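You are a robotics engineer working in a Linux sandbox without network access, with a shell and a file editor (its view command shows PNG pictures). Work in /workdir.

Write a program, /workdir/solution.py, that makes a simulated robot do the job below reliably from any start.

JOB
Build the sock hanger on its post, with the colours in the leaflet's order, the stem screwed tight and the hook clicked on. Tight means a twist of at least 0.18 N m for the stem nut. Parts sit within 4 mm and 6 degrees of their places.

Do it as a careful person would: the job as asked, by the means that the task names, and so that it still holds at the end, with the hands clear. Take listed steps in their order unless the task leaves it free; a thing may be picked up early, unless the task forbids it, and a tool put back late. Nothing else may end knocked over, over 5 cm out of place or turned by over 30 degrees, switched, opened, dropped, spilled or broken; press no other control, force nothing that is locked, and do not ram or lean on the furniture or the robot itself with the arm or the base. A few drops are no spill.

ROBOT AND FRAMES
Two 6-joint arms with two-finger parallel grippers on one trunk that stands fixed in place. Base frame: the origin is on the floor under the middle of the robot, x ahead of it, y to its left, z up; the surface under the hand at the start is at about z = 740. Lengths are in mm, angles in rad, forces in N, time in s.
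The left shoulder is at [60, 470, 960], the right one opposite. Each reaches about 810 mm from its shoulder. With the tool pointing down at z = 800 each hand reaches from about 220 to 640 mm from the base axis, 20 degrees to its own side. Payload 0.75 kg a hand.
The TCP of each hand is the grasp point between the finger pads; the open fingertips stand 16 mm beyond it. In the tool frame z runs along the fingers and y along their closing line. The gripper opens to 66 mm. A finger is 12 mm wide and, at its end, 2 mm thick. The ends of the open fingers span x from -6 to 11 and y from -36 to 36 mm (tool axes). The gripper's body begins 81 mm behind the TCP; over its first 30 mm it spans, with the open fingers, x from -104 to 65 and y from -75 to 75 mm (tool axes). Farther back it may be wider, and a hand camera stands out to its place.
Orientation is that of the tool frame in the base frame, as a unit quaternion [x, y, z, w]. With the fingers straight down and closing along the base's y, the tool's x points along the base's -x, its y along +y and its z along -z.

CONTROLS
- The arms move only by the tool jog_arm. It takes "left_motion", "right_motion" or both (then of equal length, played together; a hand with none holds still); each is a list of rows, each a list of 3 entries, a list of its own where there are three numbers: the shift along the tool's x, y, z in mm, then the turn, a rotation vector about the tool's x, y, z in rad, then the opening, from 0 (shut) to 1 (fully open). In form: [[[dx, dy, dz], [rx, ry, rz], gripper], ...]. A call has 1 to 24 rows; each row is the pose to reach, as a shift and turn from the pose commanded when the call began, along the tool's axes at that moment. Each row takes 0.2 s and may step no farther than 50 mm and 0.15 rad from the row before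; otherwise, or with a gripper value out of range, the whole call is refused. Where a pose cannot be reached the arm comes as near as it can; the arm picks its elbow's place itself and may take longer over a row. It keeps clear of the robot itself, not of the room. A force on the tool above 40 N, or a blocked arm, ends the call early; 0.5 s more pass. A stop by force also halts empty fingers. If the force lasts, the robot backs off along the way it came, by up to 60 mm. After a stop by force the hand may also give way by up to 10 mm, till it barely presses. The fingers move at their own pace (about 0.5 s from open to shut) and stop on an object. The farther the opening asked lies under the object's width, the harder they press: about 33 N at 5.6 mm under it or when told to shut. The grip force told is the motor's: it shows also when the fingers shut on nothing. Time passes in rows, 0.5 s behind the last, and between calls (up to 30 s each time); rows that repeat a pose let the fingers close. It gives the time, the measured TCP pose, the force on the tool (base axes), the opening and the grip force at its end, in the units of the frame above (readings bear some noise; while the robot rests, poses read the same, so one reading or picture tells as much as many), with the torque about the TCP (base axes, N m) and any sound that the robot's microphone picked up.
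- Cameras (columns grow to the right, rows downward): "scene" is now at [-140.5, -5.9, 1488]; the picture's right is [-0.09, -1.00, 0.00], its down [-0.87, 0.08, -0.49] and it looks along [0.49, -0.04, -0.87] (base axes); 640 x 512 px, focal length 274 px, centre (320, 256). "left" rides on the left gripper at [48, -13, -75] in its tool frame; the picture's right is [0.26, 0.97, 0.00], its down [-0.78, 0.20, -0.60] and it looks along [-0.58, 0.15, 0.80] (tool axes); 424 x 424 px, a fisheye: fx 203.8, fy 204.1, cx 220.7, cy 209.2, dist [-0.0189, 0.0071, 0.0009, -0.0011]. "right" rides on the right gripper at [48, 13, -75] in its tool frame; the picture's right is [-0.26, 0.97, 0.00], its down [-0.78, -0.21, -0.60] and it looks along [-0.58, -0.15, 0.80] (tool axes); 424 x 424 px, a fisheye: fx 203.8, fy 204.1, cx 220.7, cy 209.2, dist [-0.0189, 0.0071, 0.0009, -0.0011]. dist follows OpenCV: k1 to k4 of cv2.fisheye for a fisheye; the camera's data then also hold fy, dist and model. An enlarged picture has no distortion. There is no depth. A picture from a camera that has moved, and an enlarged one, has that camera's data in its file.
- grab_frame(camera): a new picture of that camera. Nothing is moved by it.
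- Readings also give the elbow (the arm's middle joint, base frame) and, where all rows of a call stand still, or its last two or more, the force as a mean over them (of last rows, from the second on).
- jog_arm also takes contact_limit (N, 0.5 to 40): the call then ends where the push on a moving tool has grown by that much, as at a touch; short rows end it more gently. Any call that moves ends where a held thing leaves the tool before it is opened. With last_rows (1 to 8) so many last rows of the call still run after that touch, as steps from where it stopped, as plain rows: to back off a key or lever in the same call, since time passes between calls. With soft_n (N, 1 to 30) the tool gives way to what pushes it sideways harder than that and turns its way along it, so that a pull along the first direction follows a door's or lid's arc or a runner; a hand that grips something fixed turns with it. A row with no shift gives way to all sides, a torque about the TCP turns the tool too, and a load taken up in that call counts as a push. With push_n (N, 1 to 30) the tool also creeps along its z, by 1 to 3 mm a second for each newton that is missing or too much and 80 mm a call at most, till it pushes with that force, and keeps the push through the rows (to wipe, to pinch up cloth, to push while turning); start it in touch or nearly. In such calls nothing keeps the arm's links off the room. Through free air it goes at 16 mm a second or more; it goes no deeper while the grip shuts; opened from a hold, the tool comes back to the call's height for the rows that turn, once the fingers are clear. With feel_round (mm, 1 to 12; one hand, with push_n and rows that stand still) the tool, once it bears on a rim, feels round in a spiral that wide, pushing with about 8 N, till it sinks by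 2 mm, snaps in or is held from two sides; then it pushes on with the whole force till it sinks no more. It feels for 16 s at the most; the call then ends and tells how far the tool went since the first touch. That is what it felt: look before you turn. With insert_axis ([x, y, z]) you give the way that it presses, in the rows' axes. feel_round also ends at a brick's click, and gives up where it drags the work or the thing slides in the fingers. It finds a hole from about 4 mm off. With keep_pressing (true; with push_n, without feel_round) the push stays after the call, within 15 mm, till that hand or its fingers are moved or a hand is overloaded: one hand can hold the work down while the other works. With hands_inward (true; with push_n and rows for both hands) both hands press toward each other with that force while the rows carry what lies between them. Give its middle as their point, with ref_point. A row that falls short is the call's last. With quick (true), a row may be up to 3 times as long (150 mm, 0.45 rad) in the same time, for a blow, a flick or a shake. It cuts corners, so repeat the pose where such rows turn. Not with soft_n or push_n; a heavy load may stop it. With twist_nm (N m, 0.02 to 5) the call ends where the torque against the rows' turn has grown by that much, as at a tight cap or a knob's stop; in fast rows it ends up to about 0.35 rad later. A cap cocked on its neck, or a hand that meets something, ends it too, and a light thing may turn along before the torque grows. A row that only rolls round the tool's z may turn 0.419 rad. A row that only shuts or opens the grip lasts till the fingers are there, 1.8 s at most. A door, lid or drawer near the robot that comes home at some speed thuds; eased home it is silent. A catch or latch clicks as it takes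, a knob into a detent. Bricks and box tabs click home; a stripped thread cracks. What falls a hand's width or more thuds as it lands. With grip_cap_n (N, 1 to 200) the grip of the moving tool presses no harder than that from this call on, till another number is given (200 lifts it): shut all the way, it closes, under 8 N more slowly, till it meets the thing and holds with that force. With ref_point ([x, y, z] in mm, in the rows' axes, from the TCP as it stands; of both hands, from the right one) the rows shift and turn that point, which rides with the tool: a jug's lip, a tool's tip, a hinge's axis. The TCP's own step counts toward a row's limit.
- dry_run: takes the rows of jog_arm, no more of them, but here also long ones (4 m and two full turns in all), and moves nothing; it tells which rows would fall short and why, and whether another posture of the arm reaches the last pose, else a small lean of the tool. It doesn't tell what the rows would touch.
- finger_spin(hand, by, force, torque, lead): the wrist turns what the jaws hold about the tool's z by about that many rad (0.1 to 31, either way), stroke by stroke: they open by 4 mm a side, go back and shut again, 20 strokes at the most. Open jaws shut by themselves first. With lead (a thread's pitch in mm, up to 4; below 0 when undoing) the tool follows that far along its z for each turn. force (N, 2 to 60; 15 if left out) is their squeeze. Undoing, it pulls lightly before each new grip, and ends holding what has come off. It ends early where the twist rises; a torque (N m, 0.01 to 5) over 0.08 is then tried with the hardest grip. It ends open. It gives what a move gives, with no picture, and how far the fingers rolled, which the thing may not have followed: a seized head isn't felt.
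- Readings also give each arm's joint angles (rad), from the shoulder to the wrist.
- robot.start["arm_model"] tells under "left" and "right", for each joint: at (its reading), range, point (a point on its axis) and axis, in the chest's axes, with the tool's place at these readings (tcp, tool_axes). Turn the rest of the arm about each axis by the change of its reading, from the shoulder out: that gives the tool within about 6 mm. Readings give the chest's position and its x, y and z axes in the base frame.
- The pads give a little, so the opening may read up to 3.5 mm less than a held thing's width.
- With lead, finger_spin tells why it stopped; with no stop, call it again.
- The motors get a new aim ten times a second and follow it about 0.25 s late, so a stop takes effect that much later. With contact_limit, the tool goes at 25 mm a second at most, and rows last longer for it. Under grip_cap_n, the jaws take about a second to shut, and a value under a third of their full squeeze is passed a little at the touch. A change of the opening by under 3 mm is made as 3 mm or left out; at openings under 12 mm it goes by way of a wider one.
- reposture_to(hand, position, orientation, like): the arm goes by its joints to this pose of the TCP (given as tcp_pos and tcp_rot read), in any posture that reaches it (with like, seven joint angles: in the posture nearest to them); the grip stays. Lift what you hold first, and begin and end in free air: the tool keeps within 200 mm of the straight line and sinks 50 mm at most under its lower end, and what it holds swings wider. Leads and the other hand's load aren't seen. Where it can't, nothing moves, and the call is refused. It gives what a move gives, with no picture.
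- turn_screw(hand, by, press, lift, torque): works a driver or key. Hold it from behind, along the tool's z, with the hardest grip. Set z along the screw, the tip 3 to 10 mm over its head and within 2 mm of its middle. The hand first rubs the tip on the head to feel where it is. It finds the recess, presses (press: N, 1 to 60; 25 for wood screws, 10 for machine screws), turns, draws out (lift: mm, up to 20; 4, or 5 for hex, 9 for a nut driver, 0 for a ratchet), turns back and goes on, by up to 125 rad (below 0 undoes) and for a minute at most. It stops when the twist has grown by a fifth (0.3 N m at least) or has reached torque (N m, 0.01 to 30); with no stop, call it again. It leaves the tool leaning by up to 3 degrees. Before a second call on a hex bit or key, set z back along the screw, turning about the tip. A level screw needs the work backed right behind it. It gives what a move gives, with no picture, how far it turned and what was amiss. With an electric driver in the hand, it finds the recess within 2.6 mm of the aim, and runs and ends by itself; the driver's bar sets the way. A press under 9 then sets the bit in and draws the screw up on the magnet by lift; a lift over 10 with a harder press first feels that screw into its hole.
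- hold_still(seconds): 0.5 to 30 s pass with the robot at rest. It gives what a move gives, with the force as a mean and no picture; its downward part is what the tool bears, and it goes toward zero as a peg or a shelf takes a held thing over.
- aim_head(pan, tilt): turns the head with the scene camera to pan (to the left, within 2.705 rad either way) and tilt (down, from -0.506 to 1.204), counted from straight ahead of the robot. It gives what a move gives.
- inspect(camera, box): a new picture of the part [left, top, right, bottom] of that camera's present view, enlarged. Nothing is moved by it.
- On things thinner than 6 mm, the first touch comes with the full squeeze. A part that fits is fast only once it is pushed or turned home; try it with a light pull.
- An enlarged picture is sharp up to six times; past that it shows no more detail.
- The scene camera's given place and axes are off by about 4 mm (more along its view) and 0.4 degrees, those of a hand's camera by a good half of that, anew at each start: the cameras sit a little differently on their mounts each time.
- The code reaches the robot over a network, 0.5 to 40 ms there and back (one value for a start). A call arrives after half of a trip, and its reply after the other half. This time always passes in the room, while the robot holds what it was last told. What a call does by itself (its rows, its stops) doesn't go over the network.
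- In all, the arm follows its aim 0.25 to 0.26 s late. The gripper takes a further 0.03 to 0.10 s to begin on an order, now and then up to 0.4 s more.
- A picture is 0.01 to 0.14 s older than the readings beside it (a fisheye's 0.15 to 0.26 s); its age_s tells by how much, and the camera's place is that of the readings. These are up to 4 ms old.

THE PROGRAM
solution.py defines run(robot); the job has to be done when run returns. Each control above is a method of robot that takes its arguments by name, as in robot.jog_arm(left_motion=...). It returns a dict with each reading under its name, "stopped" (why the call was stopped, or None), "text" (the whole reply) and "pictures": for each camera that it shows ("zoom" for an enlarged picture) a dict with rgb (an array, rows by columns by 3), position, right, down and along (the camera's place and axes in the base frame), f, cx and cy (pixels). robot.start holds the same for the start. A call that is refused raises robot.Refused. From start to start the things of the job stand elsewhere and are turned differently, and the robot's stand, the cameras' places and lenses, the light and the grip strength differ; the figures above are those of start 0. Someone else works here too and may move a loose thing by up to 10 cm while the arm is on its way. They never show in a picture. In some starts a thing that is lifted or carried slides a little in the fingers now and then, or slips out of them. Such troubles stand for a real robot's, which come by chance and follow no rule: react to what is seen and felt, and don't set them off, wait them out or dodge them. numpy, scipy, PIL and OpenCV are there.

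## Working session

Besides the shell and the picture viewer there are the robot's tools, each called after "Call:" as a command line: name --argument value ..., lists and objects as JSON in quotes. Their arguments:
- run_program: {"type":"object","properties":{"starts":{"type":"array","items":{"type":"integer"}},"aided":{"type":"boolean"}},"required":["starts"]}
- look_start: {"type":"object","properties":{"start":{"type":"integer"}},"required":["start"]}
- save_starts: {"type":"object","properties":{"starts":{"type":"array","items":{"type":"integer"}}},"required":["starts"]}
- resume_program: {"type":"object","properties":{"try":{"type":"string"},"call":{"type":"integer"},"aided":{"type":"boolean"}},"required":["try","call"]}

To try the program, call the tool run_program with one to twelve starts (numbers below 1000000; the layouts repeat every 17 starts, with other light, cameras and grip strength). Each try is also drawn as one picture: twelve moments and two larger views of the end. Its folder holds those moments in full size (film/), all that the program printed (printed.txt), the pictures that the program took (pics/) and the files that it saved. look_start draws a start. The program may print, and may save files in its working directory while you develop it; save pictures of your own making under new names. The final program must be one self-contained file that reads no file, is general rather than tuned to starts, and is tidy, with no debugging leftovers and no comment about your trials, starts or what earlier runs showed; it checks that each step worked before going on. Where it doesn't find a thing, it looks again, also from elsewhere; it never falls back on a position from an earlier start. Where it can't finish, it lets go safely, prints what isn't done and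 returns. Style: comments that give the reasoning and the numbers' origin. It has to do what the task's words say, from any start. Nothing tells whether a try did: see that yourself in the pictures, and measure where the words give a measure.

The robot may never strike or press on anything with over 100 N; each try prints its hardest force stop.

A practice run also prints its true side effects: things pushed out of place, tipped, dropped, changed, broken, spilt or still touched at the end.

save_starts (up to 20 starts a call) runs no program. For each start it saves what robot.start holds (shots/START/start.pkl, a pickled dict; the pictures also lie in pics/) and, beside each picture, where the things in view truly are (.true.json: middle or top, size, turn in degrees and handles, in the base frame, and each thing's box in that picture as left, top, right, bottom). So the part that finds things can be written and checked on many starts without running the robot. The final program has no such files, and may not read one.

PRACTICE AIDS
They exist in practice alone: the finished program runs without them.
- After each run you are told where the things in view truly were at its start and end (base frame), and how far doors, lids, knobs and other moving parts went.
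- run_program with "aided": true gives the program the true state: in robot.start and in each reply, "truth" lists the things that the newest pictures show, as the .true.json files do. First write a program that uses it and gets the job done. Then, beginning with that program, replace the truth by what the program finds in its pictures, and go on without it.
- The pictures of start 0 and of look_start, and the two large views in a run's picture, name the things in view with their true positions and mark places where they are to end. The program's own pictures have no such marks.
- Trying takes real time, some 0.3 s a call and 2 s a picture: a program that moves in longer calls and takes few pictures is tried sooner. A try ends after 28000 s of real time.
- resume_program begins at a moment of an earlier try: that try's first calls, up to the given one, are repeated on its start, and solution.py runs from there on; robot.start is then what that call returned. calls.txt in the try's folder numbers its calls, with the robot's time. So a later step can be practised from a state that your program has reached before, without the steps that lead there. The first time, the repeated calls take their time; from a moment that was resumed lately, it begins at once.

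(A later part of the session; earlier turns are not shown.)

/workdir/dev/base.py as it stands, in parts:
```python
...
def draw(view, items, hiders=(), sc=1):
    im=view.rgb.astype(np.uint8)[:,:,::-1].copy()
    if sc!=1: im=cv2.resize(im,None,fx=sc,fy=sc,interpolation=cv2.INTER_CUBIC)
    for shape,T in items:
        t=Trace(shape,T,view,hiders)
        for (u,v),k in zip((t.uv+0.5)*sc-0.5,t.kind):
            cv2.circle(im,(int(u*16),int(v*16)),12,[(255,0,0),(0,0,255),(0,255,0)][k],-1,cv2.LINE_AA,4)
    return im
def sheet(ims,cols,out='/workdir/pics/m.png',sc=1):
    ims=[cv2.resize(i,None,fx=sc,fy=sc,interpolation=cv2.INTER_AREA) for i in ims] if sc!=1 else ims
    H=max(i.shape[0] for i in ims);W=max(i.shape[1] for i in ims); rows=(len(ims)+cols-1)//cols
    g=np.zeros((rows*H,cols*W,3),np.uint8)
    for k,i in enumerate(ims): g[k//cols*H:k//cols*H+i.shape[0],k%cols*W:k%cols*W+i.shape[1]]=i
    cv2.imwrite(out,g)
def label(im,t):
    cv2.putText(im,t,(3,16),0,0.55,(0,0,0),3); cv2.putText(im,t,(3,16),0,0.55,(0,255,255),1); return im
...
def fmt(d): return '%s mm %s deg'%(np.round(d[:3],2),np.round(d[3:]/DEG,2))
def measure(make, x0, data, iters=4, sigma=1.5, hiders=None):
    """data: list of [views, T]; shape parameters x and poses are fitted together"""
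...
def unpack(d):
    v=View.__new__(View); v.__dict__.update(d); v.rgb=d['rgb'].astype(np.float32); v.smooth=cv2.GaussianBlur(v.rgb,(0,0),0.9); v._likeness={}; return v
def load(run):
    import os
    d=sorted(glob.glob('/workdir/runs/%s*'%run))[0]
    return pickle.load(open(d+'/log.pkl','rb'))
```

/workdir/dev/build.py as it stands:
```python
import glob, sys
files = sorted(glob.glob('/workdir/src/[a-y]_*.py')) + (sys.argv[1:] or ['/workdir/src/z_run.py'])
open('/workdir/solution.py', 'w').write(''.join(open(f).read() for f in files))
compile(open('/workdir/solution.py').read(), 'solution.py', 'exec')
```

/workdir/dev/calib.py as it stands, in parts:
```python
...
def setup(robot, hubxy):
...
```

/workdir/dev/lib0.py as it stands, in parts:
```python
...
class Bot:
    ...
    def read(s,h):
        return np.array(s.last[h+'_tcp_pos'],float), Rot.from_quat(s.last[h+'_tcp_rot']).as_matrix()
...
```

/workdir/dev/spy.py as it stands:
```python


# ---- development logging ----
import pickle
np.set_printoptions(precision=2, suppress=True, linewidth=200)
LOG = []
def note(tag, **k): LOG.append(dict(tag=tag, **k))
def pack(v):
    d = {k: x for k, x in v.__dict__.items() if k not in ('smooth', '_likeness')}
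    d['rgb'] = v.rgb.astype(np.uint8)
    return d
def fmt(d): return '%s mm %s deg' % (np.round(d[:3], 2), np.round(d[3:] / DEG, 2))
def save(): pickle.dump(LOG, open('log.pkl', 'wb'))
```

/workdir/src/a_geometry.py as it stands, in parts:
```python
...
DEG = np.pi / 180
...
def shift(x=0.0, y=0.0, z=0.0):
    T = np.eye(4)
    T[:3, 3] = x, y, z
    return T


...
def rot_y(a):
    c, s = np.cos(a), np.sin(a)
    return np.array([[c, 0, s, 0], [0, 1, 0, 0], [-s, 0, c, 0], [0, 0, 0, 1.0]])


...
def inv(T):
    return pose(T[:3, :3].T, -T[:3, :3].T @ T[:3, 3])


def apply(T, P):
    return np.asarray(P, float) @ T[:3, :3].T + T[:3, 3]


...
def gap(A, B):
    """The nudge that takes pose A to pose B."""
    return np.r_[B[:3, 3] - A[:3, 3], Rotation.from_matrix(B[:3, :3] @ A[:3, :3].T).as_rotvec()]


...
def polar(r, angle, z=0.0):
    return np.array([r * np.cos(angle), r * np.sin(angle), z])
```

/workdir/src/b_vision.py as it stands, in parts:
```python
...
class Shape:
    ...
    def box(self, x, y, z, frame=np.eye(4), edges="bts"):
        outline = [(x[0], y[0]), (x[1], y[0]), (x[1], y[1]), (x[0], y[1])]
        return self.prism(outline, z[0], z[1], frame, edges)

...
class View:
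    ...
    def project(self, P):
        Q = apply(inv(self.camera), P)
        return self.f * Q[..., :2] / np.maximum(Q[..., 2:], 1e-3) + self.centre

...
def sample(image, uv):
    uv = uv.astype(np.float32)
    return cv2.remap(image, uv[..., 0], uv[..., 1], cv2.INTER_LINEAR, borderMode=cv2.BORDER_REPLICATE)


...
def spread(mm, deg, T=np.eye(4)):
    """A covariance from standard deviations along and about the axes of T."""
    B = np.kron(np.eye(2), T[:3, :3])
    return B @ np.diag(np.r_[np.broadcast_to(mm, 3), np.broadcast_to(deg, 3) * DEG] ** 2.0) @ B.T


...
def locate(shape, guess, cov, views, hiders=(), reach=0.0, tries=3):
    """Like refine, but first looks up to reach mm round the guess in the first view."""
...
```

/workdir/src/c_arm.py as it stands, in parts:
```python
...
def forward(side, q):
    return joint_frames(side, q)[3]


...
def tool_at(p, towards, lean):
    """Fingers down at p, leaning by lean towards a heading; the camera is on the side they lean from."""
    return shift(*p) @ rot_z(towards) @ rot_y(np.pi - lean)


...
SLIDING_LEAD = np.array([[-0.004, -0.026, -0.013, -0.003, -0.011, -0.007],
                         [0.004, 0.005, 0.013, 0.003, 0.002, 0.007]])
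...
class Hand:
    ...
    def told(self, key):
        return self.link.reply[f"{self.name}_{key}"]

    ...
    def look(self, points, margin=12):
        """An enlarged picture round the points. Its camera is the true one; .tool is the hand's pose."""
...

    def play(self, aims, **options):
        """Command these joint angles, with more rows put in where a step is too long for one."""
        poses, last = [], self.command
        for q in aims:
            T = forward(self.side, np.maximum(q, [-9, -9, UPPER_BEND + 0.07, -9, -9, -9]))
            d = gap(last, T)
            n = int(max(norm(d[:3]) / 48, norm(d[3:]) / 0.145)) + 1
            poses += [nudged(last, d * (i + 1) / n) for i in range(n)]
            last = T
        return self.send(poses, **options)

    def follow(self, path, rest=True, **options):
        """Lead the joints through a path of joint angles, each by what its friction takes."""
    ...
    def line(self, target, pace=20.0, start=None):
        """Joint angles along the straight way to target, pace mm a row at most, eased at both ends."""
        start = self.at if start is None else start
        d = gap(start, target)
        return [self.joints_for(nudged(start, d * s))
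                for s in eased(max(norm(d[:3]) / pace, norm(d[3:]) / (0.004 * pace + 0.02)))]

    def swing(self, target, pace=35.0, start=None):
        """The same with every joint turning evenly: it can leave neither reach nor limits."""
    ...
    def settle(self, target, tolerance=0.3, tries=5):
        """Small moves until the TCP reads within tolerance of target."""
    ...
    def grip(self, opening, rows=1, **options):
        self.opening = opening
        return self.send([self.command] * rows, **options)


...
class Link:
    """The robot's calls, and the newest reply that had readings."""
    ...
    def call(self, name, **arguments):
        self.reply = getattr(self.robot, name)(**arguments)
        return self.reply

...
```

View /workdir/pics/m.png

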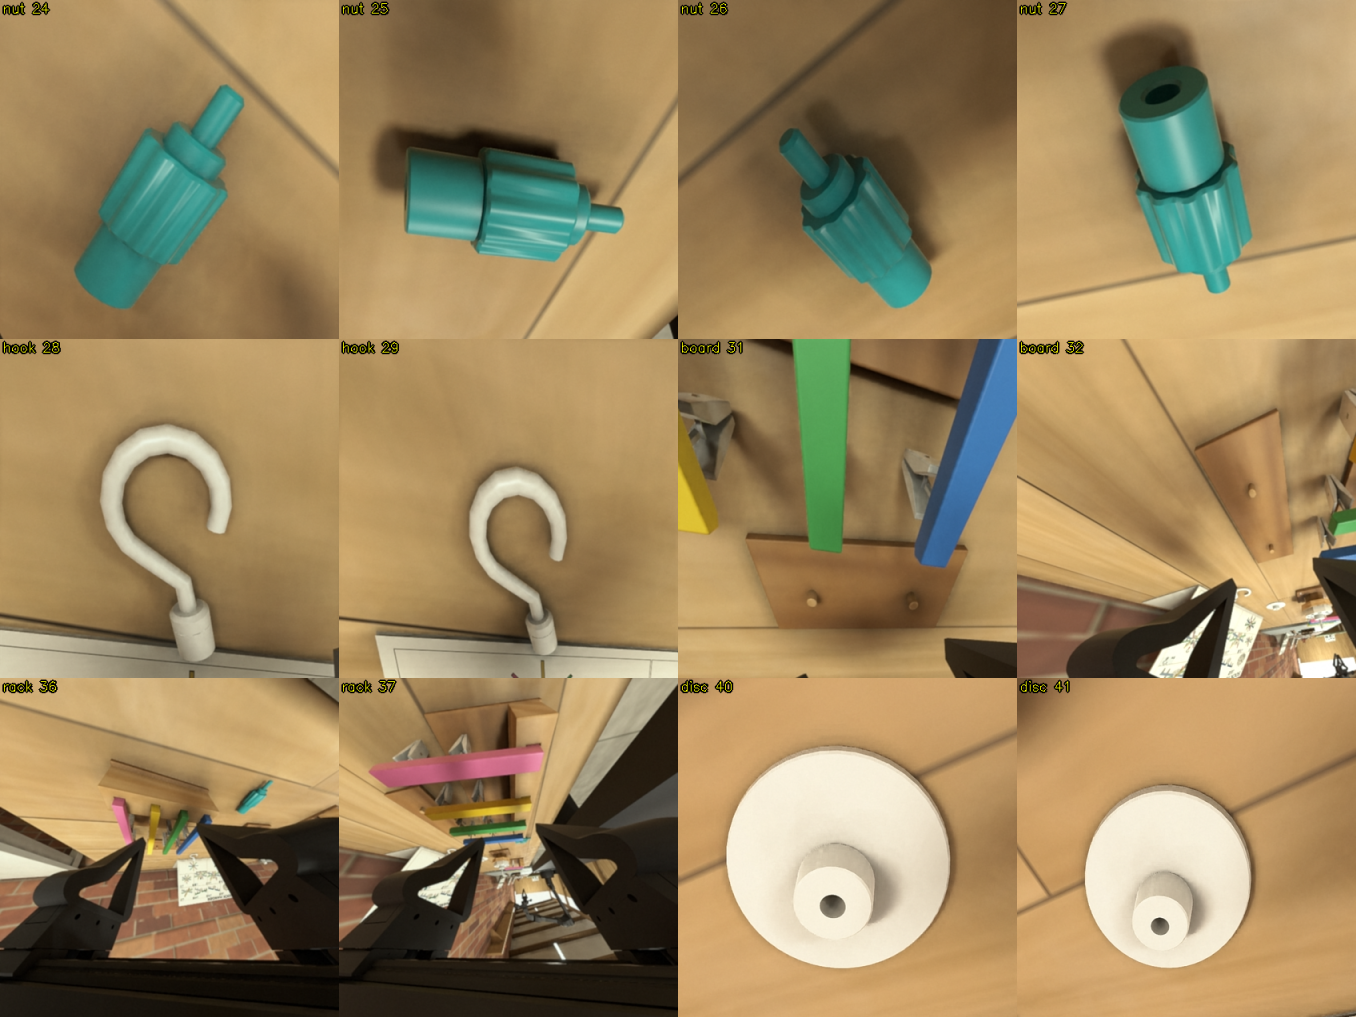

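```bash
cd /workdir; cat > dev/e2.py <<'EOF'

def run(robot):
    link, L, R, hub = setup(robot, (430, 0))
    rng = np.random.default_rng(0)
    T0 = tool_at([390, -50, 920], 50 * DEG, 15 * DEG)
    R.follow(R.swing(T0))
    band = np.array([0.004, 0.016, 0.013, 0.003, 0.007, 0.007])
    def rec(aims):
        t0 = link.reply['time_s']; q0 = R.joints
        R.play(aims); note('id', aims=np.array(aims), q0=q0, q=R.joints, t0=t0, t=link.reply['time_s'], F=R.told('force'))
    for T0 in (T0, tool_at([380, -300, 920], 0, 0)):
        R.follow(R.swing(T0)); home = R.joints
        for i in range(36):
            q = R.joints; mid = SLIDING_LEAD.mean(0)
            u = band * rng.uniform(-1.7, 1.7, 6) + 0.3 * (home - q)
            n = int(rng.choice([1, 2, 3]))
            rec([q + mid + u] * n + [q + mid] * int(rng.random() < 0.7))
    note('errors', L=L.errors, R=R.errors, hub=hub)
    a = -5 * DEG
    p = np.array([314.3, -276.7, 828]) + polar(22, a) + (hub[:3, 3] - [430, 0, 823])
    R.grip(30)
    R.follow(R.swing(tool_at(p + [0, 0, 50], a, 0)))
    note('rack', view=pack(R.look([p + [-40, 30, -10], p + [120, -30, -10]])))
    R.follow(R.line(tool_at(p + [0, 0, 20], a, 0)))
    note('rack', view=pack(R.look([p + [-40, 30, -10], p + [120, -30, -10]])))
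    R.follow(R.line(tool_at(p, a, 0), 8)); R.settle(tool_at(p, a, 0), 1, 2)
    note('rack', view=pack(R.look([p + [-40, 30, -10], p + [40, -30, -10]])))
    R.grip(0, 3); print(R.width, R.told('grasp_force'))
    note('rack', view=pack(R.look([p + [-40, 30, -10], p + [40, -30, -10]])))
    R.follow(R.line(tool_at(p + [0, 0, 45], a, 0), 8)); print(R.width, R.told('force'))
    own = lambda: note('own', view=pack(R.look(apply(R.at, [[40, 20, 30], [0, -20, 30], [0, 20, 0], [30, 0, 0]]))), R=R.at)
    own()
    R.follow(R.line(tool_at(p + [0, 0, 90], a, 0)))
    L.follow(L.swing(tool_at([300, 150, 880], -90 * DEG, 50 * DEG)))
    for az in (0, 45, 90, -90):
        R.follow(R.swing(tool_at([280, -110, 930], az * DEG, 0)))
        note('side', view=pack(L.look(apply(R.at, [[30, 0, -10], [-130, 0, 80]]), 3)), R=R.at)
        note('side', view=pack(L.look(apply(R.at, [[30, 0, -10], [-20, 0, 50]]), 3)), R=R.at)
    own()
    save()
EOF
python3 dev/build.py dev/spy.py dev/calib.py dev/e2.py
```

```text
(no output)
```

Call:
run_program --starts '[0]'

```text
start 0: the program ran to its end; ended at 162 s after 127 calls; force stops 0; side effects: sd arm4 is still touched; picture: runs/007_start0/film.png
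truly, at the start (base frame, mm): blue peg arm middle [375.0, 234.0, 785.0], turned -5.0 degrees; green peg arm middle [382.0, -327.0, 785.0], turned -5.0 degrees; yellow peg arm middle [383.0, 322.0, 785.0], turned -5.0 degrees; pink peg arm middle [374.0, -415.0, 785.0], turned -5.0 degrees; blue peg arm middle [386.0, -283.0, 785.0], turned -5.0 degrees; green peg arm middle [379.0, 278.0, 785.0], turned -5.0 degrees; yellow peg arm middle [378.0, -371.0, 785.0], turned -5.0 degrees; pink peg arm middle [372.0, 190.0, 785.0], turned -5.0 degrees; locking disc middle [576.0, 58.0, 749.0], turned -144.0 degrees; stem nut middle [301.0, -145.0, 754.0], turned 4.0 degrees; swivel hook middle [652.0, -121.0, 747.0], turned -64.0 degrees; eight-sided hub middle [430.0, 0.0, 831.0], turned -90.0 degrees; arm rack middle [352.0, 258.0, 774.0], turned -95.0 degrees; arm rack middle [355.0, -347.0, 774.0], turned -95.0 degrees; peg board middle [515.0, -310.0, 751.0], turned -90.0 degrees
truly, at the end (base frame, mm): blue peg arm middle [375.0, 234.0, 785.0], turned -5.0 degrees; green peg arm middle [382.0, -327.0, 785.0], turned -5.0 degrees; yellow peg arm middle [383.0, 322.0, 785.0], turned -5.0 degrees; pink peg arm middle [374.0, -414.0, 785.0], turned -5.0 degrees; blue peg arm middle [279.0, -156.0, 889.0], turned -90.0 degrees; green peg arm middle [379.0, 278.0, 785.0], turned -5.0 degrees; yellow peg arm middle [378.0, -370.0, 785.0], turned -5.0 degrees; pink peg arm middle [372.0, 190.0, 785.0], turned -5.0 degrees; locking disc middle [576.0, 58.0, 749.0], turned -144.0 degrees; stem nut middle [301.0, -145.0, 754.0], turned 4.0 degrees; swivel hook middle [652.0, -121.0, 747.0], turned -64.0 degrees; arm rack middle [352.0, 258.0, 774.0], turned -95.0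 degrees; eight-sided hub middle [430.0, 0.0, 831.0], turned -90.0 degrees; arm rack middle [355.0, -346.0, 774.0], turned -95.0 degrees; peg board middle [515.0, -310.0, 751.0], turned -90.0 degrees
arrive [0.16 3.07 2.92] mm [ 0.08 -0.16  0.16] deg
right 0.76 [-2.31 -4.05  1.56] mm [ 1.44  1.76 -1.87] deg
arrive [0.71 1.89 2.85] mm [ 0.09 -0.26  0.22] deg
right 0.78 [ 3.1  -0.45 -0.05] mm [ 0.18 -0.33 -0.08] deg
arrive [-0.39  0.29 -1.18] mm [ 0.41 -0.06 -0.04] deg
right 0.74 [1.62 2.39 1.4 ] mm [ 0.33 -0.49  0.43] deg
no room 0 45
arrive [1.01 1.1  0.78] mm [0.38 0.05 0.08] deg
right 0.76 [ 1.44  1.59 -0.34] mm [ 0.06 -0.02  0.05] deg
arrive [1.56 1.57 1.2 ] mm [ 0.2  -0.24  0.12] deg
right 0.78 [1.06 0.98 2.19] mm [ 0.19 -0.12  0.05] deg
arrive [-0.4  -1.84  4.92] mm [-0.27 -0.36 -0.1 ] deg
left 0.81 [-8.09 10.25 -4.67] mm [-0.95  2.45  1.13] deg
arrive [1.28 0.16 3.5 ] mm [-0.29  0.11  0.3 ] deg
left 0.76 [0.92 0.55 2.91] mm [-0.1  -0.37 -0.09] deg
arrive [ 0.14 -0.34 -3.37] mm [0.21 0.11 0.11] deg
left 0.79 [ 0.79 -0.88  1.31] mm [-0.72 -0.36 -0.46] deg
no room 0 45
arrive [ 0.85  0.6  -0.63] mm [-0.17 -0.03 -0.02] deg
left 0.80 [-0.34 -0.49 -0.88] mm [-0.09  0.05 -0.11] deg
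arrive [ 0.78 -0.88  3.06] mm [-0.41 -0.4  -0.01] deg
left 0.79 [ 0.7  -1.38  3.35] mm [-0.21 -0.25 -0.07] deg
hub [431.92  -1.84 820.74] mm [-0.21  0.02 -0.14] deg rms 0.7197711328278864
left [ 1.13  0.54 -0.15 -2.75 -1.09  1.91 -0.01 -0.21  0.09] [-1.59 -0.06 -1.24] [0.04 0.06 0.05] [[  0.15 -18.29  -8.2   -2.17 -11.26  -5.53]
 [  4.93   9.66   6.5    1.75   4.4    9.29]]
right [ 0.7   0.61 -0.4  -2.29  0.41 -0.13  0.01 -0.19 -0.21] [0.1  0.34 2.63] [ 0.03 -0.15 -0.11] [[ -1.04 -23.12  -8.2   -2.92  -8.33  -3.69]
 [  1.47   2.64  10.6    2.34   2.63   5.35]]
10.8 32.8
10.8 [-7.2, -6.0, -1.3]
```

```bash
cd /workdir; cat > dev/show.py <<'EOF'
exec(open('/workdir/dev/base.py').read())
# show.py run tags cols scale [indices]
L=load(sys.argv[1]); tags=sys.argv[2].split(',')
E=[(i,e) for i,e in enumerate(L) if 'view' in e and (e['tag'] in tags or tags==['all'])]
if len(sys.argv)>5: E=eval('E[%s]'%sys.argv[5]) if ':' in sys.argv[5] else [E[int(k)] for k in sys.argv[5].split(',')]
sheet([label(e['view']['rgb'][:,:,::-1].copy(),'%s %d'%(e['tag'],i)) for i,e in E],int(sys.argv[3]),sc=float(sys.argv[4]))
print(len(E))
EOF
python3 dev/show.py 007 rack,own,side 4 0.8 1,2,3,4,5,6,8,10
```

```text
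8
```

View /workdir/pics/m.png

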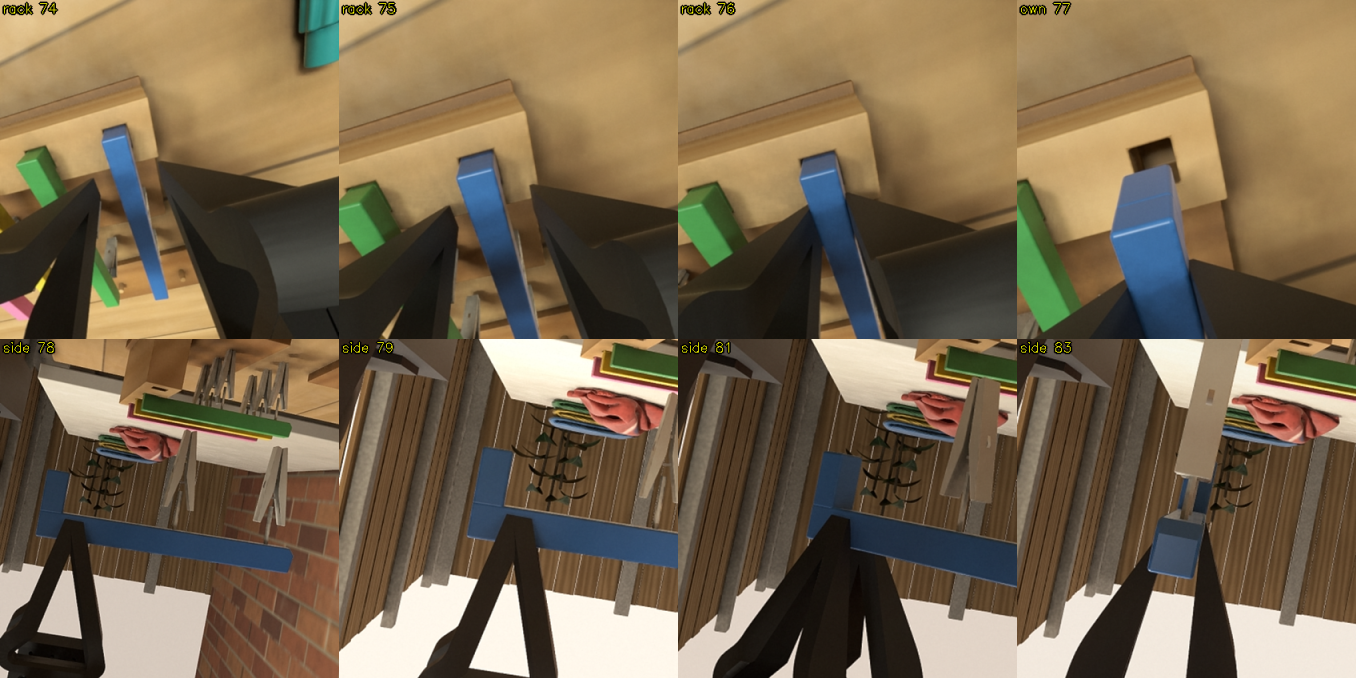

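```bash
cd /workdir; cat > dev/a7.py <<'EOF'
exec(open('dev/base.py').read())
L=load('007')
def make(x):
    w,h,tx,ty,tl,ln=x
    S=Shape('blue')
    S.box((-tx,ln-6),(-w,w),(0,h)); S.box((-tx,tx),(-ty,ty),(-tl,0),edges='bs')
    return S
x0=[6,14,6,6,22,144]; S=make(x0)
X=shift(16,0,18)@rot_y(np.pi)
data=[];ims=[]
own=[unpack(e['view']) for e in L if e['tag']=='own']
for v in own: v.camera=inv(v.tool)@v.camera
f=locate(S,X,spread(4,4),own[1:],reach=6); print(f.score,fmt(gap(X,f.T))); data.append([own[1:],f.T]); X=f.T
f=locate(S,X,spread(4,4),own[:1],reach=6); print(f.score,fmt(gap(X,f.T))); data.append([own[:1],f.T])
E=[e for e in L if e['tag']=='side']
for a,b in zip(E[::2],E[1::2]):
    vs=[unpack(a['view']),unpack(b['view'])]; G=a['R']@X
    f=locate(S,G,spread(5,3),vs,reach=12); print(f.score,fmt(gap(X,inv(a['R'])@f.T))); data.append([vs,f.T,spread(2,2)])
x=measure(make,x0,data,5); S=make(x)
sheet([draw(d[0][-1],[(S,d[1])]) for d in data],3)
# peg positions: rectify on the arm's plane
v=data[2][0][0]; U,Z=np.meshgrid(np.arange(-15,150,1/4),np.arange(20,-70,-1/4))
im=sample(v.rgb,v.project(apply(data[2][1],np.stack([U,0*U,Z],-1)))).astype(np.uint8)[:,:,::-1].copy()
for k in range(0,150,20): cv2.line(im,((k+15)*4,0),((k+15)*4,999),(0,255,0))
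for k in range(0,-70,-20): cv2.line(im,(0,(20-k)*4),(999,(20-k)*4),(0,255,0))
cv2.imwrite('pics/m2.png',im)
EOF
python3 dev/a7.py
cat > dev/a8.py <<'EOF'
exec(open('dev/base.py').read())
import matplotlib; matplotlib.use('Agg'); import matplotlib.pyplot as plt
L=[e for e in load('007') if e['tag']=='id']
fig,ax=plt.subplots(2,3,figsize=(13,7))
for j,a in enumerate(ax.flat):
    for i,e in enumerate(L):
        n=sum(np.allclose(x,e['aims'][0]) for x in e['aims']); rest=len(e['aims'])>n
        a.plot((e['aims'][0][j]-e['q0'][j])*1000,(e['q'][j]-e['q0'][j])*1000,'ox'[i>=36],color=['r','g','b'][n-1] if rest else 'k',ms=4)
    a.grid(); a.set_title('joint %d'%(j+1))
plt.tight_layout(); plt.savefig('pics/m3.png',dpi=90)
print([(len(e['aims']),round(e['t']-e['t0'],2)) for e in L[:8]])
EOF
python3 dev/a8.py
```

```text
0.34495815346837116 [-8.59 -1.61  5.37] mm [ 4.08  1.8  -2.25] deg
0.5689495257986671 [-3.91  1.26 -8.6 ] mm [ 0.48 -3.42  0.79] deg
0.6538512966648398 [ 7.64  1.73 -6.38] mm [-0.66 -0.17  3.71] deg
0.5771995274156265 [17.28 -6.79 -6.69] mm [-1.64  0.2   0.9 ] deg
0.30175731948089535 [  6.9    0.76 -15.37] mm [-4.61  3.71  0.82] deg
0.5332277692909543 [10.69  2.56 -5.88] mm [-3.33 -1.05  2.3 ] deg
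x [  6.01  13.87   5.9    6.04  22.52 143.13] sd [0.05 0.05 0.05 0.04 0.1  0.57]Traceback (most recent call last):
  File "/workdir/dev/a8.py", line 2, in <module>
    import matplotlib; matplotlib.use('Agg'); import matplotlib.pyplot as plt
    ^^^^^^^^^^^^^^^^^
ModuleNotFoundError: No module named 'matplotlib'
```

```bash
cd /workdir; cat >> dev/base.py <<'EOF'
def scatter(series,W=420,H=330,title=''):
    im=np.full((H,W,3),255,np.uint8); A=np.vstack([np.c_[x,y] for x,y,c in series if len(x)]); lo,hi=A.min(0),A.max(0); lo,hi=lo-(hi-lo)*.05-1e-6,hi+(hi-lo)*.05+1e-6
    P=lambda x,y:(int((x-lo[0])/(hi[0]-lo[0])*W),int(H-(y-lo[1])/(hi[1]-lo[1])*H))
    for k in(0,1):
        st=10**np.floor(np.log10((hi[k]-lo[k])/3)); st*=5 if (hi[k]-lo[k])/st>20 else 2 if (hi[k]-lo[k])/st>10 else 1
        for t in np.arange(np.ceil(lo[k]/st),hi[k]/st)*st:
            a,b=(P(t,lo[1]),P(t,hi[1])) if k==0 else (P(lo[0],t),P(hi[0],t))
            cv2.line(im,a,b,(120,)*3 if abs(t)<1e-9 else (220,)*3); cv2.putText(im,'%g'%t,(a[0]+1,a[1]-2),0,.38,(0,0,0))
    for x,y,c in series:
        for a,b in zip(x,y): cv2.circle(im,P(a,b),3,c,-1)
    cv2.putText(im,title,(40,14),0,.5,(0,0,0)); cv2.rectangle(im,(0,0),(W-1,H-1),(0,0,0)); return im
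EOF
cat > dev/a8.py <<'EOF'
exec(open('dev/base.py').read())
L=[e for e in load('007') if e['tag']=='id']
ims=[]
for j in range(6):
    s=[]
    for i,e in enumerate(L):
        n=sum(np.allclose(x,e['aims'][0]) for x in e['aims']); rest=len(e['aims'])>n
        s.append(([(e['aims'][0][j]-e['q0'][j])*1000],[(e['q'][j]-e['q0'][j])*1000],[(0,0,255),(0,180,0),(255,0,0)][n-1] if rest else (0,0,0)))
    ims.append(scatter(s,title='joint %d'%(j+1)))
sheet(ims,3,'pics/m3.png')
print([(len(e['aims']),round(e['t']-e['t0'],2)) for e in L[:8]])
EOF
python3 dev/a8.py
```

```text
[(2, 1.0), (2, 0.9), (2, 0.9), (2, 0.9), (2, 1.0), (3, 1.1), (1, 0.7), (2, 0.9)]
```

View /workdir/pics/m3.png

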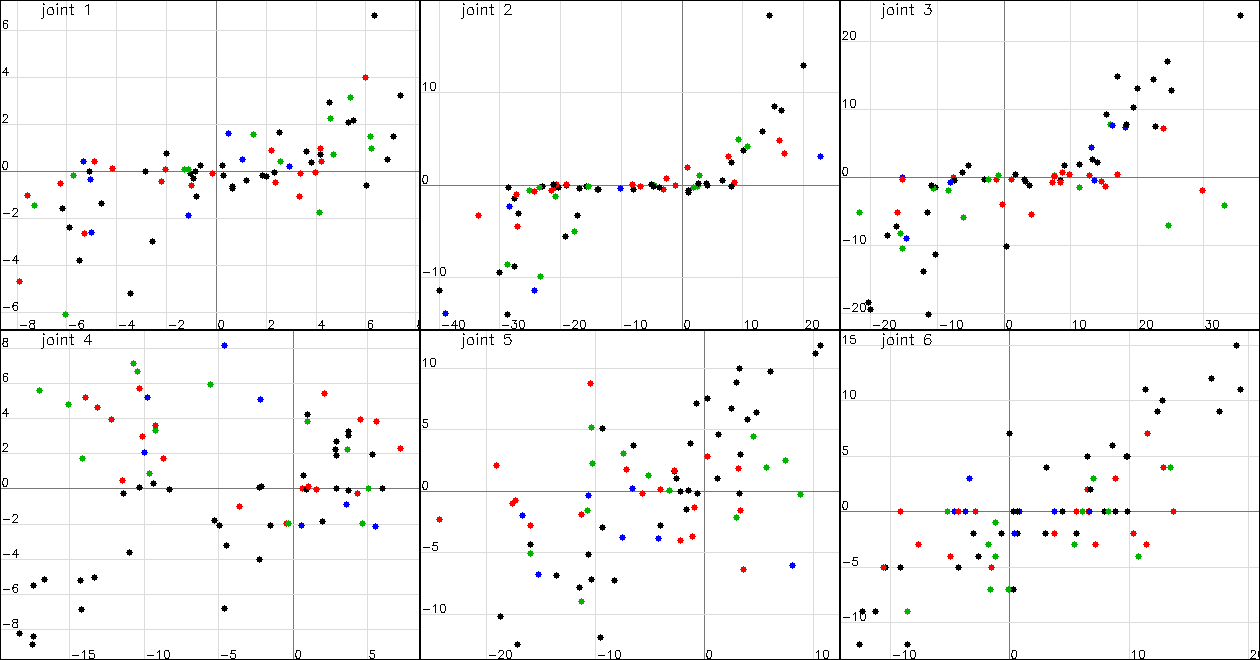

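View /workdir/pics/m2.png

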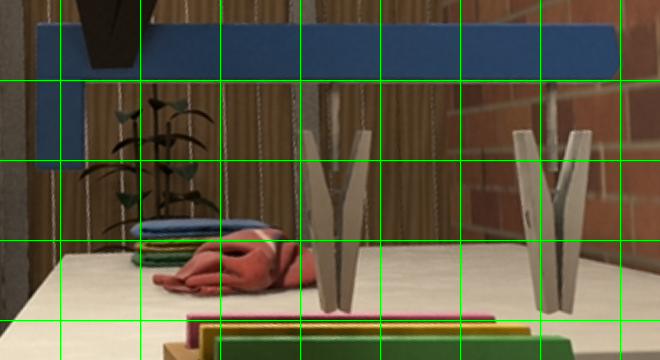

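```bash
cd /workdir
python3 - <<'EOF'
s=open('/workdir/src/c_arm.py').read()
s=s.replace('''    def play(self, aims''','''    def sync(self):
        """Rows count from the commanded pose, which no reading tells: set it anew where the hand is."""
        self.command = forward(self.side, self.joints + self.lead.mean(0))
        self.link.call("reposture_to", hand=self.name, position=self.command[:3, 3].tolist(),
                       orientation=Rotation.from_matrix(self.command[:3, :3]).as_quat().tolist(),
                       like=list(self.told("joint angles")))

    def play(self, aims''')
open('/workdir/src/c_arm.py','w').write(s)
EOF
cat > dev/e3.py <<'EOF'

def run(robot):
    link = Link(robot); L, R = Hand(link, 'left'), Hand(link, 'right')
    for h in (L, R): t = link.reply['time_s']; a = h.at; h.sync(); print('sync', link.reply['time_s'] - t, fmt(gap(a, h.at)))
    L.follow(L.swing(tool_at([330, 450, 1000], 0, 0)))
    rng = np.random.default_rng(0)
    band = np.array([0.004, 0.016, 0.013, 0.003, 0.007, 0.007])
    def rec(aims):
        t0 = link.reply['time_s']; q0 = R.joints
        R.play(aims); note('id', aims=np.array(aims), q0=q0, q=R.joints, t0=t0, t=link.reply['time_s'], F=R.told('force'), raw=R.told('joint angles'), read=R.reading)
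    for T0 in (tool_at([390, -50, 920], 50 * DEG, 15 * DEG), tool_at([380, -300, 920], 0, 0)):
        R.follow(R.swing(T0)); home = R.joints
        for i in range(50):
            q = R.joints; mid = SLIDING_LEAD.mean(0)
            u = band * rng.uniform(-1.9, 1.9, 6) + 0.3 * (home - q)
            n = int(rng.choice([1, 3]))
            rec([q + mid + u] * n + [q + mid] * int(rng.random() < 0.5))
    save()
EOF
python3 dev/build.py dev/spy.py dev/e3.py; sed -i "s/load('007')/load(sys.argv[1])/; s/if rest else (0,0,0)/if rest else (0,0,0) if i<50 else (150,150,150)/" dev/a8.py
```

```text
(no output)
```

Call:
run_program --starts '[0]'

```text
start 0: the program ran to its end; ended at 110 s after 105 calls; force stops 0; side effects: none; picture: runs/008_start0/film.png
truly, at the start (base frame, mm): blue peg arm middle [375.0, 234.0, 785.0], turned -5.0 degrees; green peg arm middle [382.0, -327.0, 785.0], turned -5.0 degrees; yellow peg arm middle [383.0, 322.0, 785.0], turned -5.0 degrees; pink peg arm middle [374.0, -415.0, 785.0], turned -5.0 degrees; blue peg arm middle [386.0, -283.0, 785.0], turned -5.0 degrees; green peg arm middle [379.0, 278.0, 785.0], turned -5.0 degrees; yellow peg arm middle [378.0, -371.0, 785.0], turned -5.0 degrees; pink peg arm middle [372.0, 190.0, 785.0], turned -5.0 degrees; locking disc middle [576.0, 58.0, 749.0], turned -144.0 degrees; stem nut middle [301.0, -145.0, 754.0], turned 4.0 degrees; swivel hook middle [652.0, -121.0, 747.0], turned -64.0 degrees; eight-sided hub middle [430.0, 0.0, 831.0], turned -90.0 degrees; arm rack middle [352.0, 258.0, 774.0], turned -95.0 degrees; arm rack middle [355.0, -347.0, 774.0], turned -95.0 degrees; peg board middle [515.0, -310.0, 751.0], turned -90.0 degrees
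truly, at the end (base frame, mm): blue peg arm middle [375.0, 234.0, 785.0], turned -5.0 degrees; green peg arm middle [382.0, -327.0, 785.0], turned -5.0 degrees; yellow peg arm middle [383.0, 322.0, 785.0], turned -5.0 degrees; pink peg arm middle [374.0, -415.0, 785.0], turned -5.0 degrees; blue peg arm middle [386.0, -283.0, 785.0], turned -5.0 degrees; green peg arm middle [379.0, 278.0, 785.0], turned -5.0 degrees; yellow peg arm middle [378.0, -371.0, 785.0], turned -5.0 degrees; pink peg arm middle [372.0, 190.0, 785.0], turned -5.0 degrees; locking disc middle [576.0, 58.0, 749.0], turned -144.0 degrees; stem nut middle [301.0, -145.0, 754.0], turned 4.0 degrees; swivel hook middle [652.0, -121.0, 747.0], turned -64.0 degrees; arm rack middle [355.0, -347.0, 774.0], turned -95.0 degrees; peg board middle [515.0, -310.0, 751.0], turned -90.0 degrees; arm rack middle [352.0, 258.0, 774.0], turned -95.0 degrees; eight-sided hub middle [430.0, 0.0, 831.0], turned -90.0 degrees
sync 0.8 [ 0.04  0.04 -0.09] mm [0.03 0.02 0.01] deg
sync 0.7 [ 0.22  0.23 -0.3 ] mm [ 0.07 -0.06 -0.  ] deg
```

```bash
cd /workdir; python3 dev/a8.py 008
```

```text
[(3, 1.2), (3, 1.1), (1, 0.7), (1, 0.7), (1, 0.8), (2, 0.9), (1, 0.7), (2, 1.0)]
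```

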